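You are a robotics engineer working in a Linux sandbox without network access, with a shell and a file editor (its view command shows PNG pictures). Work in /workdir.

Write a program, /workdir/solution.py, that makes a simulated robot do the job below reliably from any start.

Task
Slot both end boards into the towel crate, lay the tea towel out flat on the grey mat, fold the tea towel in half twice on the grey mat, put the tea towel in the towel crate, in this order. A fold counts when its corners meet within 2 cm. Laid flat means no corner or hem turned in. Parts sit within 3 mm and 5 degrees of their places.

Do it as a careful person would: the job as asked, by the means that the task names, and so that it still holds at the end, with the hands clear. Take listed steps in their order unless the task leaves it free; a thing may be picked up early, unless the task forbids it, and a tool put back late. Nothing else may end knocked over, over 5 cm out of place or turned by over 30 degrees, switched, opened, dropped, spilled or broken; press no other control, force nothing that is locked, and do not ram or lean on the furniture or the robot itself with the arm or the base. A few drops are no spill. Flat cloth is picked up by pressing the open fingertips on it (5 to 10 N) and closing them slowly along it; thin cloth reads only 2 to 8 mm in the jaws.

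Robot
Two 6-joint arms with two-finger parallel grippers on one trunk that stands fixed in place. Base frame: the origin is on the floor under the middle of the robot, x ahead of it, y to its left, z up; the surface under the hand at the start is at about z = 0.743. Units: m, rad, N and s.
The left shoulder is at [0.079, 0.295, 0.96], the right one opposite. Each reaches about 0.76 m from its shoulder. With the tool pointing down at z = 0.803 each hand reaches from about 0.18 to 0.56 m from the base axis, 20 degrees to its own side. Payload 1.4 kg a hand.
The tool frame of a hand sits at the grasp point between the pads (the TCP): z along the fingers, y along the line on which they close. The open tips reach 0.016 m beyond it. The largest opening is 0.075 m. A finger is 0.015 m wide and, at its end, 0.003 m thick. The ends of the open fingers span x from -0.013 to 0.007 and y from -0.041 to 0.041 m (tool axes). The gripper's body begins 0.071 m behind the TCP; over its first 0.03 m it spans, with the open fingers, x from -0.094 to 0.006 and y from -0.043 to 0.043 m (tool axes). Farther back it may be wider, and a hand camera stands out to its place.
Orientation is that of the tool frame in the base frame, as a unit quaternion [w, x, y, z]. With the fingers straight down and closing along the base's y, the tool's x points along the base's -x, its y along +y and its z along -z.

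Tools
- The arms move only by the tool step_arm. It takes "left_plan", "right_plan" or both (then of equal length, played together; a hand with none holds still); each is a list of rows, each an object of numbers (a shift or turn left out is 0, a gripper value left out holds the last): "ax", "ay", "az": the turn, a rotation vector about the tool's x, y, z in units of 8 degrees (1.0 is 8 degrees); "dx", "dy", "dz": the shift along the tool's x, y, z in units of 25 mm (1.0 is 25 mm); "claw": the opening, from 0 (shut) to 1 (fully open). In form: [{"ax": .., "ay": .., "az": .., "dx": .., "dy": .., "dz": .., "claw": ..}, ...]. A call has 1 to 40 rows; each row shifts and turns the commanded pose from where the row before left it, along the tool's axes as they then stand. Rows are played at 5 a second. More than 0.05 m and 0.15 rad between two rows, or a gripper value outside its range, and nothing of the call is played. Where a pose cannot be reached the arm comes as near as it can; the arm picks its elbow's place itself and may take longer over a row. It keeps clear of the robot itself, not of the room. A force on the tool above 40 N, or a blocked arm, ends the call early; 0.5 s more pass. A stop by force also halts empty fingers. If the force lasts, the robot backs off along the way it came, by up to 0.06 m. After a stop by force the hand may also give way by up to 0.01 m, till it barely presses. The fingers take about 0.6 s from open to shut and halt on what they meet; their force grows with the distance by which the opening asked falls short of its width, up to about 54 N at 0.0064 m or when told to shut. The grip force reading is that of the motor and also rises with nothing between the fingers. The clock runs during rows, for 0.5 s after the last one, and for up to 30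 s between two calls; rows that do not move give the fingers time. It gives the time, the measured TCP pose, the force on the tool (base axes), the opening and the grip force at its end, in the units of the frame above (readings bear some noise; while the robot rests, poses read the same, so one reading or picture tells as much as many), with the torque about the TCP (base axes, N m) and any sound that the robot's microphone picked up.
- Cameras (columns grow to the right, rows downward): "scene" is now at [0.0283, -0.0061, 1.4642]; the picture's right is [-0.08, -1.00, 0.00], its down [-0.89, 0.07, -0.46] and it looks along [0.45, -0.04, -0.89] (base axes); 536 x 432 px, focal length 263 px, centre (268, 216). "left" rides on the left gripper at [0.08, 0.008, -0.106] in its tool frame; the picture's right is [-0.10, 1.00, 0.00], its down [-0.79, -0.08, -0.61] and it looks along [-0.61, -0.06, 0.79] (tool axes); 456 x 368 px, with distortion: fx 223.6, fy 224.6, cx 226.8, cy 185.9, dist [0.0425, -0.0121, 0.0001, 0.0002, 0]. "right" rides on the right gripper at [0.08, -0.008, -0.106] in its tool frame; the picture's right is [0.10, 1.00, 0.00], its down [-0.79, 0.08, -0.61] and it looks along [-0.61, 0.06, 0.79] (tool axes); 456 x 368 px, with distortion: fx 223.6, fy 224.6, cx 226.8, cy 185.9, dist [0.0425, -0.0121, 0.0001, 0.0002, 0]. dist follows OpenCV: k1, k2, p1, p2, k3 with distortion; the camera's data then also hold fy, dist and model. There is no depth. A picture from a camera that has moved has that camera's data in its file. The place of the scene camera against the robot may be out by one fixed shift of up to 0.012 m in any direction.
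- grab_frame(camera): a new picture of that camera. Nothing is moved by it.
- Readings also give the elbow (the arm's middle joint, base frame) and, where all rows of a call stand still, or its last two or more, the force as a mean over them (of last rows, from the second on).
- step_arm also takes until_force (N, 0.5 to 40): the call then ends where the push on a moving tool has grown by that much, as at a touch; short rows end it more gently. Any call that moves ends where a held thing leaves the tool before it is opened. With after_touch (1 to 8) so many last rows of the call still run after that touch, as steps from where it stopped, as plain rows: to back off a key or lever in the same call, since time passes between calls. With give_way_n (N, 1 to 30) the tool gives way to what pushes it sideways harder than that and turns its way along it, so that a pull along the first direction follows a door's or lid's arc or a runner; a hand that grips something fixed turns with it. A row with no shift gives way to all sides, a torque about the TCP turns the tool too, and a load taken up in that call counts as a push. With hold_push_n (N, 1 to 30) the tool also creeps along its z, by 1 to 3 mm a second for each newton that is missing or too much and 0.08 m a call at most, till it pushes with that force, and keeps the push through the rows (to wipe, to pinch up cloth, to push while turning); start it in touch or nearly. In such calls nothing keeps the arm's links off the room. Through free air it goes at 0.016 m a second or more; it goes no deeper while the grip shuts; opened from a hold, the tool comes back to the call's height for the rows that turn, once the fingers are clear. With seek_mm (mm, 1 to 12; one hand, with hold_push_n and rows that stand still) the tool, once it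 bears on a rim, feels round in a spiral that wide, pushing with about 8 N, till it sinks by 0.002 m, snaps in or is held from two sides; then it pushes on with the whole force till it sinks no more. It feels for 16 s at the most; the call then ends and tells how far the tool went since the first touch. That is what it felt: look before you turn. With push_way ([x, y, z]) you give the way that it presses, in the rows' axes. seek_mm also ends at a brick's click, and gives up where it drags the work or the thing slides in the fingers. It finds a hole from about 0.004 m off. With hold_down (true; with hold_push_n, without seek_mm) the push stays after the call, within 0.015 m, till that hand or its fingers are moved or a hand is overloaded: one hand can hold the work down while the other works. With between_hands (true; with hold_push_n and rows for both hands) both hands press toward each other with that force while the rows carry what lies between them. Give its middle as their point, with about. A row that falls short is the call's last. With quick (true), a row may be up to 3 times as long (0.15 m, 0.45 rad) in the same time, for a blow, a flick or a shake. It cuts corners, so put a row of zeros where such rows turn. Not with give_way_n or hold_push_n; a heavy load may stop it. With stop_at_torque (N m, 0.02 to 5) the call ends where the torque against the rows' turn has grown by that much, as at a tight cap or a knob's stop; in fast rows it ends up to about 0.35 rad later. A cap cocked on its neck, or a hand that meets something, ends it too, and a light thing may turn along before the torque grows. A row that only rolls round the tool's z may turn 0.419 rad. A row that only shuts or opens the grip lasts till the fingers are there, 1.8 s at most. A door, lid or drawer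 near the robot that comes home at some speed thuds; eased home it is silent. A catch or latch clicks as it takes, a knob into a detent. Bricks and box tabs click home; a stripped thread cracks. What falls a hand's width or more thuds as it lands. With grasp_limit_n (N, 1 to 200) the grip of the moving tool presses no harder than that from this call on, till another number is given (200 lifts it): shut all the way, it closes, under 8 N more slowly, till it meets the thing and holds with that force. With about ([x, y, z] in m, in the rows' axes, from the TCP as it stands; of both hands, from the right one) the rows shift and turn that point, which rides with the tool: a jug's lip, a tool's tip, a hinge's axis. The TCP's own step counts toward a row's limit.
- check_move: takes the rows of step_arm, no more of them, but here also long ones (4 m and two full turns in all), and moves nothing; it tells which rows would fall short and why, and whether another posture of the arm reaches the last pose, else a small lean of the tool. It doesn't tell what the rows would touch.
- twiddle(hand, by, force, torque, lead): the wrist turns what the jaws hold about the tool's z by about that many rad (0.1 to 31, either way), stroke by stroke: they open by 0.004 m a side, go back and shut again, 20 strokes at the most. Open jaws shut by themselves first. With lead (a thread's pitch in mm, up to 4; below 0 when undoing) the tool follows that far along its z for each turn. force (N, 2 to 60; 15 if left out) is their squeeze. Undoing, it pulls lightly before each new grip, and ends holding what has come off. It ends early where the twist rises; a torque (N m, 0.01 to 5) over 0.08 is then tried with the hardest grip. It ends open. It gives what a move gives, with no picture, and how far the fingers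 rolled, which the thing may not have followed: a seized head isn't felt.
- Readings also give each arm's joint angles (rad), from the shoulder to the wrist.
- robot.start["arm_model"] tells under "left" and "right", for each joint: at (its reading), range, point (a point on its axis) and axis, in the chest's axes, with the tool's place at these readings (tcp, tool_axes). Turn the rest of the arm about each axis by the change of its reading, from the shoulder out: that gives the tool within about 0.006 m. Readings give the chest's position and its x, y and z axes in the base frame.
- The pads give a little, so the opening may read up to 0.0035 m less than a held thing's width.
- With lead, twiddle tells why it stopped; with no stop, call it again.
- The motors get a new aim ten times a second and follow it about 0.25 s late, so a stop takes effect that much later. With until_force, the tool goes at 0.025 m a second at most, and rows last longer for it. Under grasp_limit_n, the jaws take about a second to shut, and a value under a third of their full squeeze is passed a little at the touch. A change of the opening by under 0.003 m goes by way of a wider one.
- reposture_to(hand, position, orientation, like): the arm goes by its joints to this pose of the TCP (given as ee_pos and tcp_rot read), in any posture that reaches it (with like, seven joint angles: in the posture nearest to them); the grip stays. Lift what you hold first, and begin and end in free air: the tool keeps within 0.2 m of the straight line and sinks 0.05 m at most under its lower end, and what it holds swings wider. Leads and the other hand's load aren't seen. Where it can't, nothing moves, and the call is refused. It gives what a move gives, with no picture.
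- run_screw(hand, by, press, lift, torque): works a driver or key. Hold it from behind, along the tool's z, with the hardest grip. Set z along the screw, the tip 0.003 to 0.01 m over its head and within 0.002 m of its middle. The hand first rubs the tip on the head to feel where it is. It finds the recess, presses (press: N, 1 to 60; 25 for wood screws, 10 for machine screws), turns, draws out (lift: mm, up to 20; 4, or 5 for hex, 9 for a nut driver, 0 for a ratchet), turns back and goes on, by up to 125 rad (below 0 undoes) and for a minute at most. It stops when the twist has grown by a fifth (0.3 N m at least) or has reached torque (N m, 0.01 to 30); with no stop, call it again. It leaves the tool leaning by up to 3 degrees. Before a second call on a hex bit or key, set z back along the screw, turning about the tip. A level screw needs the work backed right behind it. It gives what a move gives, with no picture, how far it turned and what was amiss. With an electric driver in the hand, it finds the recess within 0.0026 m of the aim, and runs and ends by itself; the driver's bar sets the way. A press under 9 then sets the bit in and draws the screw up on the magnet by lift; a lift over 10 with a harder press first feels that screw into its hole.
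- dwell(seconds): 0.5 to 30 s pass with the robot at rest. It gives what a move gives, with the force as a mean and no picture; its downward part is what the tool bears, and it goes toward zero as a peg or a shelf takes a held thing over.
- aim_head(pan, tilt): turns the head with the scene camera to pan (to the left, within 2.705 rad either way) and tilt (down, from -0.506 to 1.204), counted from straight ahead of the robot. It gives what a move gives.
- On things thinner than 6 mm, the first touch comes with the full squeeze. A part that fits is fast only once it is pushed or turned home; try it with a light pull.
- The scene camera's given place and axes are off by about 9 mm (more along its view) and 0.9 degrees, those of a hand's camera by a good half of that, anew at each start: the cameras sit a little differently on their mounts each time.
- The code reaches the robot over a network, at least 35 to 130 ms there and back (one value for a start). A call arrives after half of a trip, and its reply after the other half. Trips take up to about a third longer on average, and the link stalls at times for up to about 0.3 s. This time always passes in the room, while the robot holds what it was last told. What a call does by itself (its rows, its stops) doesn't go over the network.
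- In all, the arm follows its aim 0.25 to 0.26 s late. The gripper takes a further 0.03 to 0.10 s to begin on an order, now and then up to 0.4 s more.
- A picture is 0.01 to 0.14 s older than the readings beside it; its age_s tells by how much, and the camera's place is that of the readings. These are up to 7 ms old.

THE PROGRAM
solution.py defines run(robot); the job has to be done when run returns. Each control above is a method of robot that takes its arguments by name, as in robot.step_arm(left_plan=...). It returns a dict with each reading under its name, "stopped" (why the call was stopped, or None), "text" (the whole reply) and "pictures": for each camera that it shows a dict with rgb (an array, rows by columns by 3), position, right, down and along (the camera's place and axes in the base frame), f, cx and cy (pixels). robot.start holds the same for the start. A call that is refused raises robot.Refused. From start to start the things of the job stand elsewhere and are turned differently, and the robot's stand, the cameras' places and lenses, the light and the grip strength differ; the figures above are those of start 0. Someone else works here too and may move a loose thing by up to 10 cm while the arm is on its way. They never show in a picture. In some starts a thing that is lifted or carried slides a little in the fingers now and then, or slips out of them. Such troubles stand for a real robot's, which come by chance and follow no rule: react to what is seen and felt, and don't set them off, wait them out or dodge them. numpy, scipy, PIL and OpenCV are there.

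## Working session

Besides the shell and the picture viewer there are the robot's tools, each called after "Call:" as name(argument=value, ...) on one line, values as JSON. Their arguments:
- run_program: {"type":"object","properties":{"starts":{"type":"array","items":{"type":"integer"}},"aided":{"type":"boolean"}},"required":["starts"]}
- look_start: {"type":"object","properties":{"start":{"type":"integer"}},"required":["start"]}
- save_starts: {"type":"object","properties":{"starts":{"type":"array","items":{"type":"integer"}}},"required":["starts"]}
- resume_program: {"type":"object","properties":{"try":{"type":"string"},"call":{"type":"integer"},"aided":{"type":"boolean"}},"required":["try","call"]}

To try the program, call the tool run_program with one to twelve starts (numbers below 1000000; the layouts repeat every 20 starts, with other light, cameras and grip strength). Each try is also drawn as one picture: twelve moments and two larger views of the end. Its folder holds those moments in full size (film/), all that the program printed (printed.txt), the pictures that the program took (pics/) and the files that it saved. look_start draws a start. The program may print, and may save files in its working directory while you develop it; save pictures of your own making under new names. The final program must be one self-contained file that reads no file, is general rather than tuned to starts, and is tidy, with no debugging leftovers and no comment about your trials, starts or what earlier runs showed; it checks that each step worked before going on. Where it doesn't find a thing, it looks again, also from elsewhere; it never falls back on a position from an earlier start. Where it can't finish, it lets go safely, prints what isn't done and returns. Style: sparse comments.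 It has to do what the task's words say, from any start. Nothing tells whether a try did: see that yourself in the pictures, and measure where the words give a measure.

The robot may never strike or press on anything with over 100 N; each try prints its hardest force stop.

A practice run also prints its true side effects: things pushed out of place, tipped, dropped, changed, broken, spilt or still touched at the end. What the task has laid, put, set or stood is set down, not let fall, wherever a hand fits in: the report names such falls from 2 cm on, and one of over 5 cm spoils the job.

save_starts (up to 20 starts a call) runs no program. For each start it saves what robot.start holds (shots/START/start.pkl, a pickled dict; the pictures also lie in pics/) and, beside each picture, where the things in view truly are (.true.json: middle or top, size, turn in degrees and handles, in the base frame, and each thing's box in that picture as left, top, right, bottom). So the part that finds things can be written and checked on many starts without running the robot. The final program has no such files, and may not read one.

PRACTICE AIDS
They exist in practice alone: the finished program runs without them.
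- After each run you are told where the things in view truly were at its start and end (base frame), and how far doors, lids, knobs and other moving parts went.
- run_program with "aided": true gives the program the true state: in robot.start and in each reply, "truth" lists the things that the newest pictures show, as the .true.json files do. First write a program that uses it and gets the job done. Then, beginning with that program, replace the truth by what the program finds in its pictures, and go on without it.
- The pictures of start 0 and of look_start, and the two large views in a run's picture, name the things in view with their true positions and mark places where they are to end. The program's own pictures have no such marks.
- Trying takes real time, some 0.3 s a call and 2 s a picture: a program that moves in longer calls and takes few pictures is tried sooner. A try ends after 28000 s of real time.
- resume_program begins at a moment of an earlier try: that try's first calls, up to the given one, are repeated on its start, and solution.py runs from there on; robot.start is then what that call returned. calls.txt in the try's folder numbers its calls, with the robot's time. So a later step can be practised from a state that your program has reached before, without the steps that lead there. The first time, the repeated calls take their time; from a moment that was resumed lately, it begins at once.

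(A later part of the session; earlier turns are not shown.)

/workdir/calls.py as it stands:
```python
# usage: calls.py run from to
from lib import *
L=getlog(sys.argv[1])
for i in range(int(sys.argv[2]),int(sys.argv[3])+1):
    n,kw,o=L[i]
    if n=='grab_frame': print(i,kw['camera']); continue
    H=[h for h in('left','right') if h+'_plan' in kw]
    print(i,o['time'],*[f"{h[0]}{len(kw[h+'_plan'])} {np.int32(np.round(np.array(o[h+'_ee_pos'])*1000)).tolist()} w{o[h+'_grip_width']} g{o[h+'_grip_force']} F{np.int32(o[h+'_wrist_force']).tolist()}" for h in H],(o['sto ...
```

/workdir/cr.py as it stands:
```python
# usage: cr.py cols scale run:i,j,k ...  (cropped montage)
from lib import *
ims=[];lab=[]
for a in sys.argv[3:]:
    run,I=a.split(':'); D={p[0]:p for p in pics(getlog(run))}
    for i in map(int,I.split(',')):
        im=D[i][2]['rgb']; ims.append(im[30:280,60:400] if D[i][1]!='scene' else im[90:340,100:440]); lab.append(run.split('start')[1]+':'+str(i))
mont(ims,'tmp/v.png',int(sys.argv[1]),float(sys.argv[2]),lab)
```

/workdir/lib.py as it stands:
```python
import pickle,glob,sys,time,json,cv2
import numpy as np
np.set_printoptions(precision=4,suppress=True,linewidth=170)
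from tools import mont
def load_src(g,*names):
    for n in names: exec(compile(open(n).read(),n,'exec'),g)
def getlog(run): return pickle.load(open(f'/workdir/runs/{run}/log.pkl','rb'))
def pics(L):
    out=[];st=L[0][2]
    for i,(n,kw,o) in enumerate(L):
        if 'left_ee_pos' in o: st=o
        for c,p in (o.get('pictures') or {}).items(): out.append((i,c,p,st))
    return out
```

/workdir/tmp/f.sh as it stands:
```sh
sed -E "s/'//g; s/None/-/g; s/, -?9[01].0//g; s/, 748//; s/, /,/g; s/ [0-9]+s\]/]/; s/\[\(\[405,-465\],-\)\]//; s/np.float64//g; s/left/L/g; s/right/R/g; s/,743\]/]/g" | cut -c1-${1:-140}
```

View /workdir/tmp/v.png

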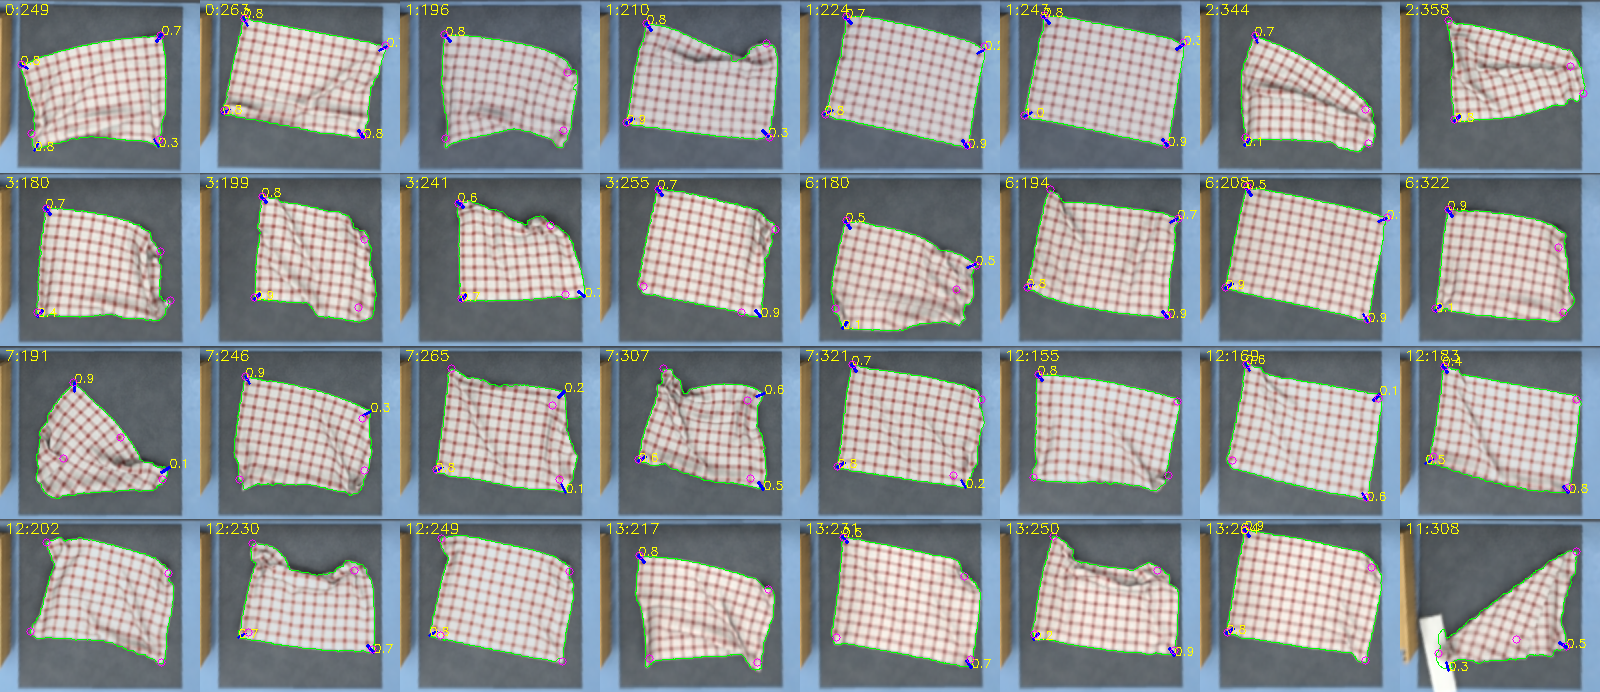

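```bash
cd /workdir && A=""; for p in 13:250 12:183 12:230 6:194 1:210 1:224 13:217 12:155; do s=${p%:*}; n=${p#*:}; l=$(sed -n "/^\[$n /,\$p" runs/018_start$s/out.txt | grep -m1 hanging); echo "$s $l" | bash tmp/f.sh; k=$(echo $l | sed -E 's/^\[([0-9]+).*/\1/'); A="$A 018_start$s:$k"; ./py calls.py 018_start$s $((k-1)) $((k-1)) | cut -c1-120; done; ./py cr.py 4 1.17 $A
```

```text
13 [257] hanging [[257,170,1063],[225,168,840],[160,-217,794],[187,-197,1067]] 0.17
256 488.7 l13 [254, 161, 1095] w0.002 g50.5 F[0, 2, -4] r13 [178, -186, 1094] w0.0025 g7.1 F[3, -1, 2]  
12 [195] hanging [[322,126,1067],[251,185,823],[222,-201,798],[233,-177,1076]] 0.23
194 369.2 l13 [289, 140, 1084] w0.002 g57.9 F[-1, 3, -4] r13 [216, -175, 1105] w0.0022 g22.4 F[0, 0, 1]  
12 [242] hanging [[308,158,1075],[295,158,831],[184,-225,821],[236,-172,1086]] 0.18
241 471.9 l13 [290, 166, 1089] w0.0028 g13.1 F[1, -1, -1] r13 [217, -171, 1105] w0.0025 g58.7 F[1, 1, 0]  
6 [201] hanging [[270,181,1062],[245,199,822],[191,-220,822],[196,-195,1063]] 0.22
200 387.6 l14 [261, 174, 1091] w0.002 g54.3 F[3, 0, 1] r14 [182, -182, 1101] w0.0025 g51.9 F[1, -1, 1]  
1 [217] hanging [[250,194,814],[308,155,1057],[238,-169,1065],[171,-203,816]] 0.25
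216 411.3 l13 [287, 144, 1094] w0.002 g60.0 F[0, 0, -3] r13 [215, -184, 1091] w0.0022 g60.3 F[0, -1, -3]  
1 [236] hanging [[233,201,822],[296,162,1054],[233,-202,1071],[173,-206,816]] 0.22
235 448.2 l13 [281, 149, 1094] w0.0024 g60.0 F[1, -2, 0] r13 [213, -198, 1092] w0.0063 g28.7 F[1, 0, 1]  
13 [224] hanging [[868,42,886],[745,28,1077],[642,-290,1060],[671,-292,829]] 0.19
223 420.7 l16 [737, 37, 1095] w0.0025 g48.5 F[-14, 4, -3] r16 [635, -271, 1088] w0.002 g49.9 F[-10, 0, -6]  
12 [162] hanging [[809,123,863],[786,40,1069],[671,-280,1057],[695,-288,825]] 0.15
161 301.0 l17 [767, 50, 1058] w0.0024 g56.0 F[7, -2, 2] r17 [638, -272, 1097] w0.0023 g58.3 F[3, 1, 2]  
```

View /workdir/tmp/v.png

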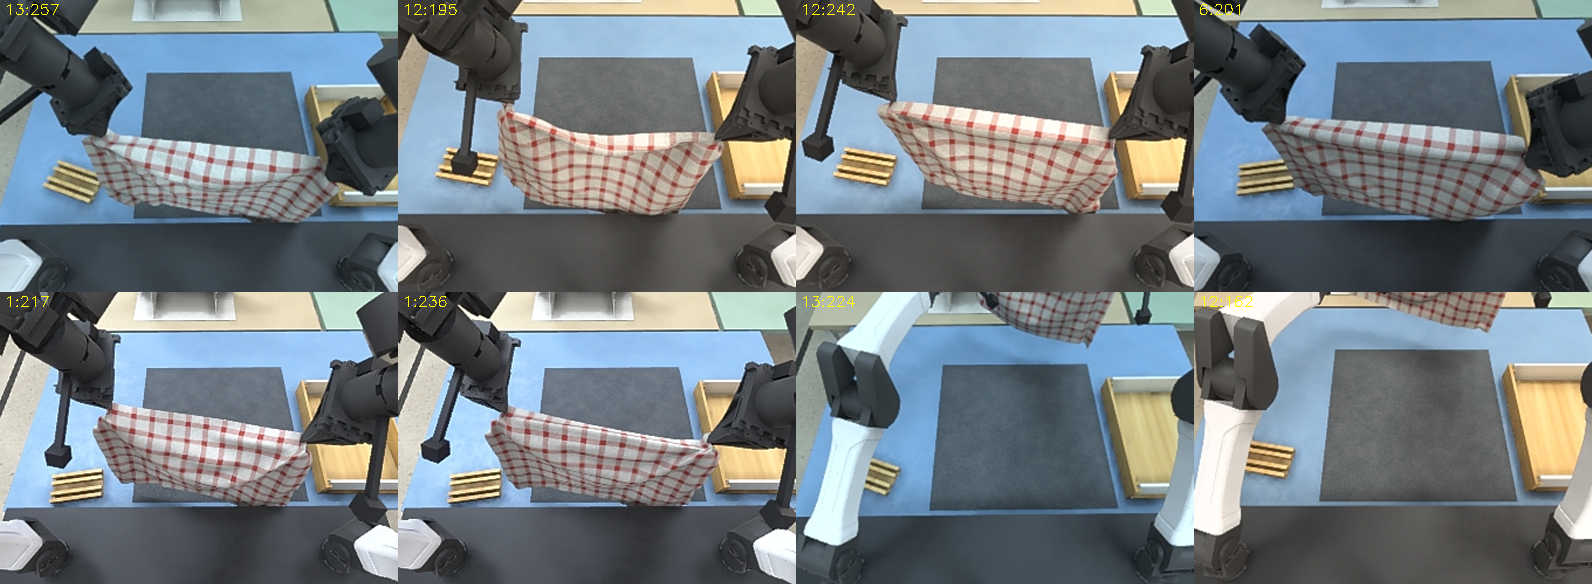

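```bash
cd /workdir && ls src tmp | head -100 && wc -l src/* && cat src/a_core.py
```

```text
src:
a_core.py
b_motion.py
c_edges.py
d_world.py
e_boards.py
e_outline.py
f_cloth.py
g_spread.py
h_fold.py
z_dev.py

tmp:
cl.py
cl.sh
cm.pkl
cm.py
cm2.py
cm3.py
cm4.py
col.py
data.pkl
e1.py
e2.py
e3.py
e4.py
e5.py
e6.py
e7.py
e8.py
e_common.py
f.sh
fit1.py
fit2.py
fit3.py
fit4.py
fit5.py
fit6.py
m0.png
m1.png
o1.txt
o2.txt
ov.py
p.py
reach.py
t1.py
t10.py
t11.py
t12.py
t13.py
t14.py
t15.py
t16.py
t17.py
t18.py
t19.py
t2.py
t20.py
t3.py
t30.py
t31.py
t32.py
t33.py
t34.py
t4.py
t4b.py
t5.py
t6.py
t7.py
t8.py
t9.py
v.png
x1.py
x2.py
x3.py
x4.py
x5.py
x6.py
x7.py
x_common.py
  264 src/a_core.py
  197 src/b_motion.py
  165 src/c_edges.py
  310 src/d_world.py
  300 src/e_boards.py
  100 src/e_outline.py
  268 src/f_cloth.py
  199 src/g_spread.py
   61 src/h_fold.py
   61 src/z_dev.py
 1925 total
"""Slots two end boards into a crate, then spreads, folds and stows a tea towel."""
import copy
import itertools
import re

import cv2
import numpy as np
from scipy import ndimage, optimize
from scipy.spatial.transform import Rotation

HANDS = ("left", "right")
SIDE = {"left": 1.0, "right": -1.0}
OTHER = {"left": "right", "right": "left"}
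UP = np.array([0.0, 0.0, 1.0])
TIP = 0.016
PLATFORM = np.array([0.156, 0.83])


class Failed(Exception):
    """A step could not be done."""


# ---------------------------------------------------------------- geometry

def unit(v):
    v = np.asarray(v, float)
    return v / max(np.linalg.norm(v), 1e-12)


def norm(v):
    return float(np.linalg.norm(v))


def turn(vector):
    return cv2.Rodrigues(np.asarray(vector, float))[0]


def turn_vector(matrix):
    return Rotation.from_matrix(matrix).as_rotvec()


def wrap(angle, period=2 * np.pi):
    return (angle + period / 2) % period - period / 2


def heading(v):
    return float(np.arctan2(v[1], v[0]))


def level(angle):
    return np.array([np.cos(angle), np.sin(angle), 0.0])


def at(xy, z):
    return np.array([xy[0], xy[1], z], float)


def pose(position, rotation=np.eye(3)):
    matrix = np.eye(4)
    matrix[:3, :3] = rotation
    matrix[:3, 3] = position
    return matrix


def inverse(frame):
    return pose(-frame[:3, :3].T @ frame[:3, 3], frame[:3, :3].T)


def apply(frame, points):
    return np.asarray(points, float) @ frame[:3, :3].T + frame[:3, 3]


def shifted(frame, by):
    return pose(frame[:3, 3] + by, frame[:3, :3])


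def nudged(frame, by):
    """A frame shifted and turned about its own origin along the outer axes."""
    return pose(frame[:3, 3] + by[:3], turn(by[3:6]) @ frame[:3, :3])


def blend(a, b, share):
    spin = turn_vector(a[:3, :3].T @ b[:3, :3])
    return pose(a[:3, 3] + share * (b[:3, 3] - a[:3, 3]), a[:3, :3] @ turn(share * spin))


def gap(a, b):
    return norm(a[:3, 3] - b[:3, 3]), norm(turn_vector(a[:3, :3].T @ b[:3, :3]))


def downward(yaw=0.0, lean=0.0, toward=None):
    """Fingers down, the camera looking along yaw; the tips then swing by lean toward a heading."""
    swing = np.cross(level(yaw if toward is None else toward), UP)
    return turn(lean * swing) @ turn(yaw * UP) @ np.diag([-1.0, 1.0, -1.0])


# ---------------------------------------------------------------- kinematics

class Arm:
    """Closed-form inverse kinematics: a swivel, three joints in one plane, a side swing and a roll."""

    def __init__(self, model, chest):
        self.used = [i for i, axis in enumerate(model["axis"]) if norm(axis) > 0.5]
        self.rest = np.array(model["at"])[self.used]
        self.range = np.array(model["range"])[self.used]
        self.points = points = apply(chest, np.array(model["point"])[self.used])
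        self.axes = axes = np.array([chest[:3, :3] @ unit(model["axis"][i]) for i in self.used])
        self.tool = chest @ pose(model["tcp"], Rotation.from_matrix(np.array(model["tool_axes"]).T).as_matrix())
        self.base = points[0]
        wrist = points[5] + axes[5] * ((points[4] - points[5]) @ axes[5])
        self.wrist = apply(inverse(self.tool), wrist)
        out = level(heading(wrist - self.base))
        self.shoulder = np.array([(points[1] - self.base) @ out, points[1, 2]])
        self.links = [norm(points[2] - points[1]), norm(points[3] - points[2]), norm(wrist - points[3])]
        across = np.cross(UP, out)
        swing = unit(np.cross(wrist - points[3], across))
        self.signs = np.sign([axes[0] @ UP, *(axes[1:4] @ across), axes[4] @ swing, axes[5] @ self.tool[:3, 2]])
        self.zero = self.rest - self.signs * self.angles(self.tool)

    def angles(self, tool):
        wrist = apply(tool, self.wrist)
        swivel = heading(wrist - self.base)
        out = level(swivel)
        across = np.array([-out[1], out[0], 0.0])
        pointing = tool[:3, 2]
        pitch = np.arctan2(pointing @ out, pointing[2])
        reach = np.array([(wrist - self.base) @ out, wrist[2]]) - self.shoulder
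        reach -= self.links[2] * np.array([np.sin(pitch), np.cos(pitch)])
        upper, fore = self.links[:2]
        cosine = np.clip((reach @ reach - upper ** 2 - fore ** 2) / (2 * upper * fore), -0.999, 0.987)
        elbow = np.arccos(cosine)
        lift = np.arctan2(*reach) - np.arctan2(fore * np.sin(elbow), upper + fore * cosine)
        swing = UP * np.sin(pitch) - out * np.cos(pitch)
        roll = np.arctan2(tool[:3, 1] @ swing, -tool[:3, 0] @ swing)
        return np.array([swivel, lift, elbow, pitch - lift - elbow, np.arcsin(np.clip(pointing @ across, -1, 1)), roll])

    def joints(self, tool):
        middle = self.range.mean(1)
        return middle + wrap(self.zero + self.signs * self.angles(tool) - middle)

    def room(self, tool):
        """How far (rad) a pose stays from the ends of the joints; below zero it is out of reach."""
        joints = self.joints(tool)
        return float(min((joints - self.range[:, 0]).min(), (self.range[:, 1] - joints).min(), (joints[2] - 0.41) / 1.7))

    def nearest(self, tool):
        """The pose itself, or one close to it that the joints allow."""
        return tool if self.room(tool) > 0.01 else self.forward(self.joints(tool).clip(self.range[:, 0] + 0.01, self.range[:, 1] - 0.01))

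    def chain(self, joints):
        """The places and axes of the joints, and the pose of the tool."""
        frame, points, axes = np.eye(4), [], []
        for point, axis, angle in zip(self.points, self.axes, joints - self.rest):
            points.append(apply(frame, point))
            axes.append(frame[:3, :3] @ axis)
            spin = turn(axis * angle)
            frame = frame @ pose(point - spin @ point, spin)
        return np.array(points), np.array(axes), frame @ self.tool

    def forward(self, joints):
        return self.chain(joints)[2]

    def balls(self, tool, width):
        """Balls (x, y, z, radius) that cover the hand and then the forearm."""
        joints = self.chain(self.joints(tool))[0]
        hand = np.array([(0, 0, 0, 0.014 + 0.4 * width), (-0.02, 0, -0.04, 0.033 + 0.4 * width), (-0.044, 0, -0.085, 0.055),
                         (-0.044, 0, -0.135, 0.048), (0.035, 0, -0.12, 0.025), (0.087, 0, -0.113, 0.03)])
        centres = np.vstack([apply(tool, hand[:, :3]), joints[4], np.linspace(joints[3], joints[2], 5)])
        return np.c_[centres, np.r_[hand[:, 3], np.full(6, 0.057)]]

    def off_trunk(self, tool, width):
        """How far the arm stays from the robot's mast, its platform and the arm's own column."""
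        balls = self.balls(tool, width)
        mast = np.linalg.norm(np.maximum(np.abs(balls[:, :2]) - (0.145, 0.07), 0), axis=1) - np.minimum(balls[:, 3], 0.045)
        above = np.maximum(balls[:7, 2] - self.shoulder[1], 0)
        column = np.linalg.norm(np.c_[balls[:7, :2] - self.base[:2], above], axis=1) - balls[:7, 3] - 0.075
        fingers = apply(tool, [(x, side * (width / 2 + 0.027), TIP) for x in (-0.094, 0.007) for side in (-1, 1)])
        balls = np.vstack([balls[2:], np.c_[fingers, np.zeros(4)]])
        beyond = balls[:, [0, 2]] - PLATFORM
        platform = np.linalg.norm(np.maximum(beyond, 0), axis=1) + np.minimum(beyond.max(1), 0) - balls[:, 3]
        return float(min(mast.min(), column.min(), platform.min()))

    def bearing(self, point):
        return heading(np.asarray(point)[:2] - self.base[:2])


def apart(balls, others):
    """The gap between two sets of balls; leading axes broadcast."""
    a, b = balls[..., :, None, :], others[..., None, :, :]
    return (np.linalg.norm(a[..., :3] - b[..., :3], axis=-1) - a[..., 3] - b[..., 3]).min((-1, -2))


class Drift:
    """A Kalman filter for how far a hand lies from its readings: tool, joint zeros, sag and arm base."""

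    def __init__(self, arm, wrist=(0.0, 0.0)):
        self.arm = arm
        self.settled = False
        self.values = np.r_[-0.0007, 0, -0.0018, np.zeros(6), wrist, 0, np.radians([-1.2, -0.6, -1.9, -5.7]), 0.002, 0, -0.003, 0, -0.015, 0]
        spread = np.r_[0.0006, 0.0006, 0.0015, np.radians([0.4, 0.4, 0.4, 0.7, 0.7, 0.7, 2, 2, 2, 1, 1, 1, 1.5]),
                       0.014, 0.012, 0.003, 0.006, 0.006, 0.015]
        self.doubt = np.diag(spread ** 2)
        self.noise = np.diag(np.r_[np.full(3, 0.0007), np.full(3, 0.002)] ** 2)

    def slopes(self, told):
        points, axes, _ = self.arm.chain(self.arm.joints(told))
        swings = np.c_[np.cross(axes, told[:3, 3] - points), axes].T
        levers = np.cross(axes, apply(told, (-0.044, 0, -0.1)) - points)[:, 2]
        base = np.eye(6)
        base[:3, 3:] = np.cross(np.eye(3), told[:3, 3] - self.arm.base).T
        return np.hstack([np.kron(np.eye(2), told[:3, :3]), swings, (swings * levers)[:, 1:5], base])

    def true(self, told):
        return nudged(told, self.slopes(told) @ self.values)

    def told(self, true):
        guess = nudged(true, -self.slopes(true) @ self.values)
        return nudged(true, -self.slopes(guess) @ self.values)

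    def covariance(self, told):
        slopes = self.slopes(told)
        return slopes @ self.doubt @ slopes.T + self.noise

    def learn(self, told, change, left_over):
        """Takes in that the hand was found off by change, with that covariance left over."""
        before = self.covariance(told)
        gain = self.doubt @ self.slopes(told).T @ np.linalg.inv(before)
        self.values = self.values + gain @ change
        self.doubt = self.doubt - gain @ (before - left_over) @ gain.T


# ---------------------------------------------------------------- pictures

class View:
    """A picture, freed of lens distortion, with the pose of its camera."""

    def __init__(self, picture):
        self.lens = np.array([[picture["f"], 0, picture["cx"] - 0.5],
                              [0, picture.get("fy", picture["f"]), picture["cy"] - 0.5], [0, 0, 1.0]])
        self.rgb = np.ascontiguousarray(picture["rgb"], np.uint8)
        if picture.get("dist") is not None:
            size = self.rgb.shape[1::-1]
            maps = cv2.initUndistortRectifyMap(self.lens, np.array(picture["dist"], float), None, self.lens, size, cv2.CV_32FC1)
            self.rgb = cv2.remap(self.rgb, *maps, cv2.INTER_CUBIC, borderMode=cv2.BORDER_REPLICATE)
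        axes = np.array([picture["right"], picture["down"], picture["along"]]).T
        self.told = pose(picture["position"], Rotation.from_matrix(axes).as_matrix())
        self.pose = self.told
        self.smooth = cv2.GaussianBlur(self.rgb.astype(np.float32), (0, 0), 0.7)
        self.hidden = np.zeros(self.rgb.shape[:2], np.uint8)
        self.agreement = 0.0

    def project(self, points, camera=None):
        local = apply(inverse(self.pose if camera is None else camera), points)
        return (local / np.maximum(local[..., 2:], 1e-3)) @ self.lens[:2].T

    def rays(self, pixels, camera=None):
        pixels = np.asarray(pixels, float)
        local = np.concatenate([pixels, np.ones_like(pixels[..., :1])], -1) @ np.linalg.inv(self.lens).T
        return local @ (self.pose if camera is None else camera)[:3, :3].T

    def on_level(self, pixels, z, camera=None):
        origin = (self.pose if camera is None else camera)[:3, 3]
        rays = self.rays(pixels, camera)
        return origin + rays * (z - origin[2]) / np.minimum(rays[..., 2:], -1e-3)
```

```bash
cd /workdir && cat src/b_motion.py
```

```text
# ---------------------------------------------------------------- motion

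OPENING = 0.075
EMPTY = 0.0008
CRUISE = 0.92
ROW_KEYS = ("dx", "dy", "dz", "ax", "ay", "az")
ROW_UNITS = np.repeat([0.025, np.radians(8)], 3)


class Halted(Failed):
    """A move ended before its last row."""


def row_between(a, b):
    step = inverse(a) @ b
    return dict(zip(ROW_KEYS, (np.r_[step[:3, 3], turn_vector(step[:3, :3])] / ROW_UNITS).round(5).tolist()))


def row_step(row):
    values = ROW_UNITS * [row.get(key, 0.0) for key in ROW_KEYS]
    return pose(values[:3], turn(values[3:]))


def subdivided(tracks, longest):
    """Puts in rows wherever a step of a hand shifts or turns farther than one row may."""
    finer = {hand: track[:1] for hand, track in tracks.items()}
    for legs in zip(*(zip(track, track[1:]) for track in tracks.values())):
        count = int(max(max(gap(a[0], b[0]) / longest) for a, b in legs)) + 1
        for track, ((a, _), (b, width)) in zip(finer.values(), legs):
            track += [(blend(a, b, part / count), width) for part in range(1, count + 1)]
    return finer


def paced(paths, speed, spin):
    """Resamples the hands' paths together into one pose a row."""
    legs = max(map(len, paths.values())) - 1
    paths = {hand: path + path[-1:] * (legs + 1 - len(path)) for hand, path in paths.items()}
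    seconds = [max(max(np.divide(gap(*path[leg:leg + 2]), (speed, spin))) for path in paths.values()) + 1e-6 for leg in range(legs)]
    clock = np.r_[0, np.cumsum(seconds)]
    places = np.interp(np.linspace(0, clock[-1], int(5 * clock[-1]) + 2)[1:], clock, np.arange(legs + 1)).clip(0, legs - 1e-9)
    return {hand: [blend(*path[int(place):int(place) + 2], place % 1) for place in places] for hand, path in paths.items()}


class Body:
    """The robot, moved through true poses in the base frame."""

    def __init__(self, robot):
        self.robot = robot
        self.state = robot.start
        chest = pose(self.state["chest position"], np.array(self.state["chest axes"]).T)
        self.arms = {hand: Arm(robot.start["arm_model"][hand], chest) for hand in HANDS}
        self.drift = {hand: Drift(arm) for hand, arm in self.arms.items()}
        self.command = {hand: self.told(hand) for hand in HANDS}

    def told(self, hand):
        w, x, y, z = self.state[hand + "_tcp_rot"]
        return pose(self.state[hand + "_ee_pos"], Rotation.from_quat([x, y, z, w]).as_matrix())

    def tool(self, hand):
        return self.drift[hand].true(self.told(hand))

    def aim(self, hand):
        return self.drift[hand].true(self.command[hand])

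    def width(self, hand):
        return self.state[hand + "_grip_width"]

    def force(self, hand):
        return np.array(self.state[hand + "_wrist_force"])

    def look(self, camera):
        return View(self.robot.grab_frame(camera=camera)["pictures"][camera])

    def play(self, rows, **options):
        """Plays rows of step_arm and returns why they ended early, if they did."""
        try:
            self.state = self.robot.step_arm(**{hand + "_plan": plan for hand, plan in rows.items()}, **options)
        except self.robot.Refused as refusal:
            raise Failed(f"a move was refused: {refusal}") from refusal
        reason = self.state["stopped"] or next((f"{key}: {self.state[key]}" for key in self.state if "out of reach" in key), None)
        for hand, plan in rows.items():
            self.command[hand] = self.told(hand) if reason else np.linalg.multi_dot([self.command[hand], *map(row_step, plan)])
        return reason

    def jaws(self, widths, **options):
        self.play({hand: [{"claw": width / OPENING}, {}] for hand, width in widths.items()}, **options)

    def step(self, tracks, **options):
        """Plays one row for each pose and opening (None keeps it) of the hands' tracks."""
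        tracks = {hand: [(self.arms[hand].nearest(self.drift[hand].told(tool)), width) for tool, width in track] for hand, track in tracks.items()}
        longest = np.array([0.048, 0.145]) * (3 if options.get("quick") else 1)
        while any(tracks.values()):
            tracks = subdivided({hand: [(self.command[hand], None), *track] for hand, track in tracks.items()}, longest)
            rows = {hand: [row_between(last, told) | ({} if width is None else {"claw": float(np.clip(width / OPENING, 0, 1))})
                           for (last, _), (told, width) in zip(track, track[1:41])] for hand, track in tracks.items()}
            holding = [hand for hand in HANDS if EMPTY < self.width(hand) < 0.02 and self.state[hand + "_grip_force"] > 10]
            reason = self.play(rows, **options)
            if reason and ("left the tool" not in reason or any(self.width(hand) < EMPTY for hand in holding)):
                raise Halted(reason)
            played = int(re.search(r"\d+", f"{reason} 40")[0])
            tracks = {hand: track[1 + max(played, 1):] for hand, track in tracks.items()}

    def follow(self, paths, speed=0.2, spin=0.6, width=None, **options):
        """Leads the hands together through their lists of poses."""
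        paths = paced({hand: [self.aim(hand), *path] for hand, path in paths.items()}, speed, spin)
        widths = width if isinstance(width, dict) else dict.fromkeys(paths, width)
        self.step({hand: [(tool, widths[hand]) for tool in path] for hand, path in paths.items()}, **options)

    def move(self, hand, *path, **options):
        self.follow({hand: path}, **options)

    def sink(self, hand, push):
        """How far below a surface the command must lie for the soft arm to push with that force."""
        return 0.003 + 0.0042 * push * norm((self.told(hand)[:3, 3] - self.arms[hand].base)[:2])

    def astray(self, hand):
        """How far, sideways, the hand has come to rest from its command."""
        return at((self.told(hand) - self.command[hand])[:3, 3], 0.0)

    def room(self, hand, tool):
        return self.arms[hand].room(self.drift[hand].told(tool))

    def off_trunk(self, hand, tool, width=0.0):
        return self.arms[hand].off_trunk(self.drift[hand].told(tool), width)

    def in_reach(self, hand, goal, about=(0, 0, 0)):
        """The pose, leaned about a point of the tool as far as the arm's reach or the trunk demands."""
        arm, point = self.arms[hand], apply(goal, about)
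        swing = np.cross(level(arm.bearing(point)), UP)
        found = []
        for lean in np.radians([*range(0, -27 * int(point[0] < 0.35), -3), *range(0, 110, 2)]):
            rotation = turn(lean * swing) @ goal[:3, :3]
            leaned = pose(point - rotation @ about, rotation)
            if arm.room(leaned) > 0 and self.room(hand, leaned) > 0.08:
                found.append((self.off_trunk(hand, leaned, self.width(hand)), leaned))
                if found[-1][0] > 0.01 or len(found) > 9:
                    break
        if not found:
            raise Failed(f"the {hand} hand cannot reach {point.round(2)}")
        return max(found, key=lambda option: option[0])[1]

    def risen(self, hand, tool):
        return self.in_reach(hand, shifted(tool, UP * (CRUISE - tool[2, 3]))) if tool[2, 3] < CRUISE else tool

    def waiting(self, hand, swivel=0.0):
        angle = SIDE[hand] * swivel
        return pose(at(self.arms[hand].base + 0.29 * level(angle), 0.97), downward(angle))

    def route(self, hand, *stops):
        """Joint-wise from stop to stop, kept at the cruising height."""
        arm = self.arms[hand]
        joints = [arm.joints(stop) for stop in stops]
        between = [arm.forward(q) for a, b in zip(joints, joints[1:]) for q in np.linspace(a, b, 12 // (len(stops) - 1) + 1)[1:]]
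        return [self.risen(hand, tool) if tool[2, 3] < CRUISE - 0.01 else tool for tool in between]

    def between_arms(self, paths):
        """The least gap between the arms along paths of equal length."""
        return float(apart(*(np.array([self.arms[hand].balls(tool, self.width(hand)) for tool in paths.get(hand, [self.tool(hand)])])
                             for hand in HANDS)).min())

    def clearance(self, paths):
        trunk = min(self.off_trunk(hand, tool, self.width(hand)) for hand, path in paths.items() for tool in path)
        return min(trunk, self.between_arms(paths) - 0.008)

    def aloft(self, tools):
        """Poses at the cruising height over these, moved aside where the arms would meet there."""
        for aside in (0.0, 0.03, 0.06, 0.09):
            risen = {hand: self.risen(hand, shifted(tool, (0, SIDE[hand] * aside, 0))) for hand, tool in tools.items()}
            if self.between_arms({hand: [tool] for hand, tool in risen.items()}) > 0.04:
                break
        return risen

    def travel(self, goals, width=None, speed=0.22):
        """Up, across and down to the goals, by the first way that keeps the arms clear."""
        starts, ends = self.aloft({hand: self.aim(hand) for hand in goals}), self.aloft(goals)
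        enough = min(0.015, self.clearance({hand: [starts[hand], ends[hand]] for hand in goals}) - 0.004)
        ways = []
        for detours, late in itertools.product(((), HANDS[:1], HANDS[1:], HANDS), (None, *HANDS)):
            paths = {}
            for hand in goals:
                route = self.route(hand, starts[hand], *[self.waiting(hand)] * (hand in detours), ends[hand])
                paths[hand] = [starts[hand]] * 8 + route if hand == late else [starts[hand]] + route + route[-1:] * 7
            ways.append((self.clearance(paths), paths))
            if ways[-1][0] > enough:
                break
        room, paths = max(ways, key=lambda way: way[0])
        if room < enough - 0.02:
            raise Failed("the arms have no clear way")
        self.follow({hand: path + [goals[hand]] for hand, path in paths.items()}, speed=speed, spin=0.68, width=width)

    def park(self, hands=HANDS):
        goals = {hand: self.waiting(hand, 1.1) for hand in hands}
        goals = {hand: goal for hand, goal in goals.items() if gap(self.tool(hand), goal)[0] > 0.06}
        if goals:
            self.travel(goals)
```

```bash
cd /workdir && cat src/f_cloth.py
```

```text
# ---------------------------------------------------------------- handling cloth

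PINCH = np.array([0.0, 0.0, TIP])
V = dict(width=0.04, margin=0.012, inset=0.012, kind=0, push=11.0, sweep=0.03, edge=0.006, tilt=0.0, crease=0.045, shake=0, order=0, press=6)


def tips_at(point, rotation):
    return pose(point - rotation @ PINCH, rotation)


def laying(way, depth, skim=0.13):
    """The offsets by which cloth that hangs that deep is laid along way. Its hem skims the ground first, so that it trails."""
    touch = depth - 0.035
    stops = [(touch + 0.01 + skim, depth + 0.025), (touch + 0.01, touch), (0.02, 0.025), (0.0, 0.018)]
    return [UP * rise - way * back for a, b in zip(stops, stops[1:]) for back, rise in np.linspace(a, b, 4)]


def conveying(holds, middle, across):
    """The holds, moved together so that the line between their marks gets that middle and that heading toward the left hand."""
    left, right = (at(holds[hand].mark.point, 0) for hand in HANDS)
    motion = pose(at(middle, 0), turn(UP * wrap(across - heading(left - right)))) @ pose(-(left + right) / 2)
    return {hand: hold.moved(motion) for hand, hold in holds.items()}


class Hold:
    """A pinch that ends at point: one finger comes in along inward, or both evenly. It is aimed by mark, a point of the rim."""

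    def __init__(self, point, inward, width, mark=None, cost=0.0, sides=(-1, 1), even=False):
        self.point, self.inward, self.width, self.mark, self.cost = at(point, MAT_Z), inward, width, mark, cost
        self.sides, self.even, self.rotation, self.balls = sides, even, None, None

    def moved(self, motion):
        hold = Hold(self.point, motion[:3, :3] @ self.inward, self.width, sides=self.sides, even=self.even)
        hold.point, hold.rotation = apply(motion, self.point), motion[:3, :3] @ self.rotation
        return hold

    def pose(self, opened=1.0, rise=0.0, outward=0.0):
        lift = rise + 0.007 * abs(self.rotation[2, 0])
        return tips_at(self.point - self.inward * (outward + (0 if self.even else opened * self.width / 2)) + UP * lift, self.rotation)


class Hands:
    """What the two hands can do with cloth."""

    def __init__(self, world):
        self.world, self.body = world, world.body

    def tip(self, hand):
        return apply(self.body.tool(hand), PINCH)

    def holds(self, hand):
        return EMPTY < self.body.width(hand) < 0.025

    def outline(self):
        return Outline(Chart(self.world.overview(), CLOTH_Z, self.world.frames["table"][:3, 3] - (0.04, 0, 0), (0.78, 1.2), 0.002))

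    def close_up(self, hand, point):
        return Outline(Chart(self.world.peek(hand), CLOTH_Z, point, 0.22, 0.001))

    def eased(self, hand, tool):
        """A pose with the fingertips where they are, turned and leaned till the arm can take it."""
        point = apply(tool, PINCH)
        roll = wrap(heading(-tool[:3, 0]) - self.body.arms[hand].bearing(point))
        for limit in (2.1, 1.9, 1.7, 1.4):
            turned = tips_at(point, turn(UP * (np.clip(roll, -limit, limit) - roll)) @ tool[:3, :3])
            if abs(self.body.arms[hand].joints(turned)[5]) < 1.9:
                break
        return self.body.in_reach(hand, turned, PINCH)

    def spaced(self, tools):
        """Reachable poses with the fingertips where they are, the hands leaning apart as far as they must."""
        options, points = [], {hand: apply(tool, PINCH) for hand, tool in tools.items()}
        for lean in np.arange(0, min(1.0, 0.01 + 6 * min(max(point[2] - MAT_Z, 0) for point in points.values())), 0.12):
            poses = {}
            for hand, point in points.items():
                swing = np.cross(unit(points.get(OTHER[hand], point) - point), UP)
                poses[hand] = self.eased(hand, tips_at(point, turn(lean * swing) @ tools[hand][:3, :3]))
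            options.append((self.body.between_arms({hand: [tool] for hand, tool in poses.items()}), poses))
            if len(tools) < 2 or options[-1][0] > 0.022:
                break
        return max(options, key=lambda option: option[0])[1]

    def paths(self, stops):
        stops = [self.spaced(tools) for tools in stops]
        return {hand: [tools[hand] for tools in stops] for hand in stops[0]}

    def posed(self, hand, holds, tilt=0.0):
        """The ways in which the hand can take these holds."""
        arm, drift, able = self.body.arms[hand], self.body.drift[hand], []
        for hold, side, lean in itertools.product(holds, (-1, 1), np.radians(range(-20, 41, 5))):
            option = copy.copy(hold)
            option.sides = np.array([side])
            option.rotation = turn(tilt * np.cross(hold.inward, UP)) @ downward(heading(hold.inward) + side * np.pi / 2, lean)
            if side not in hold.sides or arm.room(option.pose()) < 0:
                continue
            told = drift.told(option.pose())
            reach = min(arm.room(shifted(told, by)) for by in (UP * 0.04, UP * 0.02 + hold.inward * hold.width / 2 * (not hold.even)))
            if reach < 0.04:
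                continue
            room = min(arm.off_trunk(shifted(told, -UP * 0.015), hold.width), self.world.off_things(option.pose(), hold.width))
            if room > 0.004:
                option.balls = arm.balls(option.pose(0.5), hold.width)
                option.cost += (lean - 0.1) ** 2 + 30 * max(0.02 - room, 0) + 2 * max(0.15 - reach, 0) + 0.03 * arm.joints(told)[5] ** 2
                able.append(option)
        return able

    def choose(self, holds, tilt=0.0):
        """The cheapest hold for each hand that keeps the arms apart, and the cost; None if there is none."""
        able = {hand: self.posed(hand, options, tilt) for hand, options in holds.items()}
        if not all(able.values()):
            return None, np.inf
        balls = [np.array([hold.balls for hold in able[hand]] if hand in able else
                          [self.body.arms[hand].balls(self.body.tool(hand), self.body.width(hand))]) for hand in HANDS]
        left, right = (np.array([hold.cost for hold in able[hand]] if hand in able else [0.0]) for hand in HANDS)
        room = apart(balls[0][:, None], balls[1][None])
        cost = np.where(room > 0.012, left[:, None] + right[None] + 30 * np.maximum(0.03 - room, 0), np.inf)
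        best = dict(zip(HANDS, np.unravel_index(cost.argmin(), cost.shape)))
        return ({hand: able[hand][best[hand]] for hand in able} if np.isfinite(cost.min()) else None), cost.min()

    def chosen(self, holds, tilt=0.0):
        holds, _ = self.choose(holds, tilt)
        if holds is None:
            raise Failed("the towel is out of reach")
        return holds

    def aim(self, hand, hold):
        """Sets a hold right by a look from close by."""
        outline, mark = self.close_up(hand, hold.point), hold.mark
        corners = [corner for corner in outline.corners if norm(corner.point - mark.point) < 0.025 and corner.inward @ mark.inward > 0.8]
        if mark.quality > 0 and corners:
            shift = corners[0].point - mark.point
        elif outline.clear[tuple(np.int32(outline.chart.cell(mark.point)))]:
            shift = mark.inward * max((outline.edge(mark.point, mark.inward, 0.03).point - mark.point) @ mark.inward, -0.012)
        else:
            shift = np.zeros(3)
        hold.point, hold.mark = hold.point + shift, Corner(mark.point + shift, mark.inward, mark.quality)

    def approach(self, holds):
        """Brings the fingertips just over their holds; returns by how much each hand's command must be set off."""
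        body = self.body
        above = self.spaced({hand: hold.pose(rise=0.05) for hand, hold in holds.items()})
        if all(gap(body.tool(hand), above[hand])[0] < 0.07 and gap(body.tool(hand), above[hand])[1] < 0.4 for hand in holds):
            body.follow({hand: [tool] for hand, tool in above.items()}, width=OPENING)
        else:
            body.travel(above, width=OPENING)
        for hand, hold in holds.items():
            self.aim(hand, hold)
        body.follow({hand: [hold.pose(rise=0.02)] for hand, hold in holds.items()}, 0.07, width={hand: hold.width for hand, hold in holds.items()})
        return {hand: -0.7 * body.astray(hand) for hand in holds}

    def pinch(self, holds, tries=3):
        """Presses the open fingertips on the cloth, shuts them and lifts a little; a hand that gets none tries wider."""
        body, tracks = self.body, {}
        for hand, offset in self.approach(holds).items():
            hold, sink = holds[hand], body.sink(hand, V['push'])
            steps = [(1, rise) for rise in (0.008, 0, -sink / 2, -sink, -sink, -sink)]
            steps += [(share, -sink) for share in (*np.linspace(1, 0, 8)[1:], 0)] + [(0, rise) for rise in (-sink / 2, 0.005, 0.02)]
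            tracks[hand] = [(shifted(hold.pose(share, rise), offset), share * hold.width) for share, rise in steps]
        body.step(tracks)
        note('pinch', {h: (mm(v.point[:2]), round(np.degrees(heading(v.inward))), round(v.width, 3), round(float(v.mark.quality), 2), nearest_corner(self.world, v.mark.point), body.width(h)) for h, v in holds.items()})
        missed = {hand: hold for hand, hold in holds.items() if body.width(hand) < 0.0013}
        if missed and tries > 1:
            body.jaws(dict.fromkeys(missed, 0.04))
            for hold in missed.values():
                wider = min(0.012, OPENING - hold.width)
                hold.point = hold.point + hold.inward * wider * (not hold.even) + hold.mark.inward * 0.003
                hold.width += wider
            self.pinch(missed, tries - 1)
        self.check(holds)

    def check(self, hands):
        for hand in hands:
            if not self.holds(hand):
                raise Failed(f"the {hand} hand holds no cloth")

    def carry(self, lines, rotations, speed=0.18):
        """Leads the fingertips through lists of points while the hands turn evenly to their rotations."""
        body, stops = self.body, list(zip(*lines.values()))
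        turns = {hand: (body.aim(hand), pose((0, 0, 0), rotations[hand])) for hand in lines}
        body.follow(self.paths([{hand: tips_at(np.array(point), blend(*turns[hand], count / len(stops))[:3, :3]) for hand, point in zip(lines, points)}
                                for count, points in enumerate(stops, 1)]), speed=speed)
        self.check(lines)

    def span(self):
        return norm(self.tip("left") - self.tip("right"))

    def swing(self, ends, rotations, speed=0.18):
        """Carries cloth to these points, rising before it travels, without stretching it between the hands."""
        starts = {hand: self.tip(hand) for hand in ends}
        first, last = (sum(points.values()) / len(points) for points in (starts, ends))
        lines = {}
        for hand in ends:
            a, b = starts[hand] - first, ends[hand] - last
            lines[hand] = [first + (last - first) * share ** np.array([1.5, 1.5, 1])
                           + np.interp(share, (0, 1), (norm(a), norm(b))) * level(heading(a) + share * wrap(heading(b) - heading(a)))
                           for share in np.linspace(0, 1, 8)[1:]]
        self.carry(lines, rotations, speed)

    def strain(self, goals, line):
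        """How hard it is for the arms to lay cloth along a line."""
        body = self.body
        try:
            paths = self.paths([{hand: tips_at(goal.point + offset, goal.rotation) for hand, goal in goals.items()}
                                for offset in (line[0], line[4], at(-1.5 * line[-4], 0))])
        except Failed:
            return np.inf
        room = min(body.clearance(paths), *(self.world.off_things(path[-1], 0.025) for path in paths.values()))
        leans = np.max([[gap(tool, goals[hand].pose())[1] for tool in path] for hand, path in paths.items()], axis=0)
        return leans ** 2 @ (0.4, 0.4, 1.0) + 40 * max(0.014 - room, 0) + 5 * (room < 0.004)

    def lay(self, goals, line):
        rotations = {hand: goal.rotation for hand, goal in goals.items()}
        self.swing({hand: goal.point + line[0] + UP * 0.02 for hand, goal in goals.items()}, rotations)
        dev_look(self.world, 'hanging')
        self.carry({hand: goal.point + line for hand, goal in goals.items()}, rotations, 0.12)

    def tauten(self):
        """Draws the hands apart till the cloth between them is taut; returns its span."""
        body, way = self.body, unit(self.tip("left") - self.tip("right"))
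        for _ in range(20):
            body.step({hand: [(shifted(body.aim(hand), SIDE[hand] * 0.012 * way), None)] for hand in HANDS})
            self.check(HANDS)
            lag = (body.astray("right") - body.astray("left")) @ way
            if lag > 0.011 or self.span() > norm(TOWEL):
                break
        body.step({hand: [(shifted(body.aim(hand), -SIDE[hand] * (lag / 2 + 0.004) * way), None)] for hand in HANDS})
        note('taut', lag, self.span())
        return self.span()

    def rise(self, hands, by=0.06):
        body = self.body
        body.follow(self.paths([{hand: shifted(body.aim(hand), UP * by) for hand in hands}]), speed=0.12)

    def let_go(self, hands):
        self.body.jaws(dict.fromkeys(hands, 0.045))
        self.rise(hands)

    def unpinch(self, holds):
        """Sets pinched corners down and draws their pleats out again."""
        tracks = {}
        for hand, hold in holds.items():
            low = -self.body.sink(hand, V['press'])
            steps = [(0, 0.01, -0.006), (0, 0.003, -0.014), (0, low / 2, -0.016), (0, low, -0.016), (0, low, -0.016)]
            steps += [(share, low, -0.016) for share in np.linspace(0, 1, 6)[1:]]
            steps += [(1, low, outward) for outward in (-0.008, 0, 0.008, 0.016, 0.016)] + [(1, 0.005, 0.016), (1, 0.02, 0.016)]
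            tracks[hand] = [(hold.pose(*step), step[0] * hold.width) for step in steps]
        self.body.step(tracks)
        self.rise(holds, 0.045)

    def leave_crease(self, holds, way, sweep):
        """Sets a pinched crease down and tips it over along way."""
        steps = [(0.008, 0, None), (0.004, 0, None), (0.004, 0, 0.012), (0.004, 0, 0.024), (0.006, 0, 0.024)]
        steps += [(0.009, sweep * share, None) for share in (0.33, 0.67, 1, 1)] + [(0.03, sweep, None)]
        self.body.step({hand: [(self.eased(hand, shifted(hold.pose(0, rise), way * on)), width) for rise, on, width in steps]
                        for hand, hold in holds.items()})
        self.rise(holds, 0.045)

    def stroke(self, holds, shifts):
        """Presses the fingertips on the cloth and draws it along the ground."""
        tracks = {}
        for hand, offset in self.approach(holds).items():
            low = -self.body.sink(hand, V['press'])
            steps = [(0.008, 0), (0, 0), (low, 0), (low, 0), *((low, share) for share in (0, 0.25, 0.5, 0.75, 1, 1)), (0.005, 1), (0.02, 1)]
            tracks[hand] = [(shifted(holds[hand].pose(1, rise), offset + share * shifts[hand]), None) for rise, share in steps]
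        self.body.step(tracks)
        self.rise(holds, 0.045)
```

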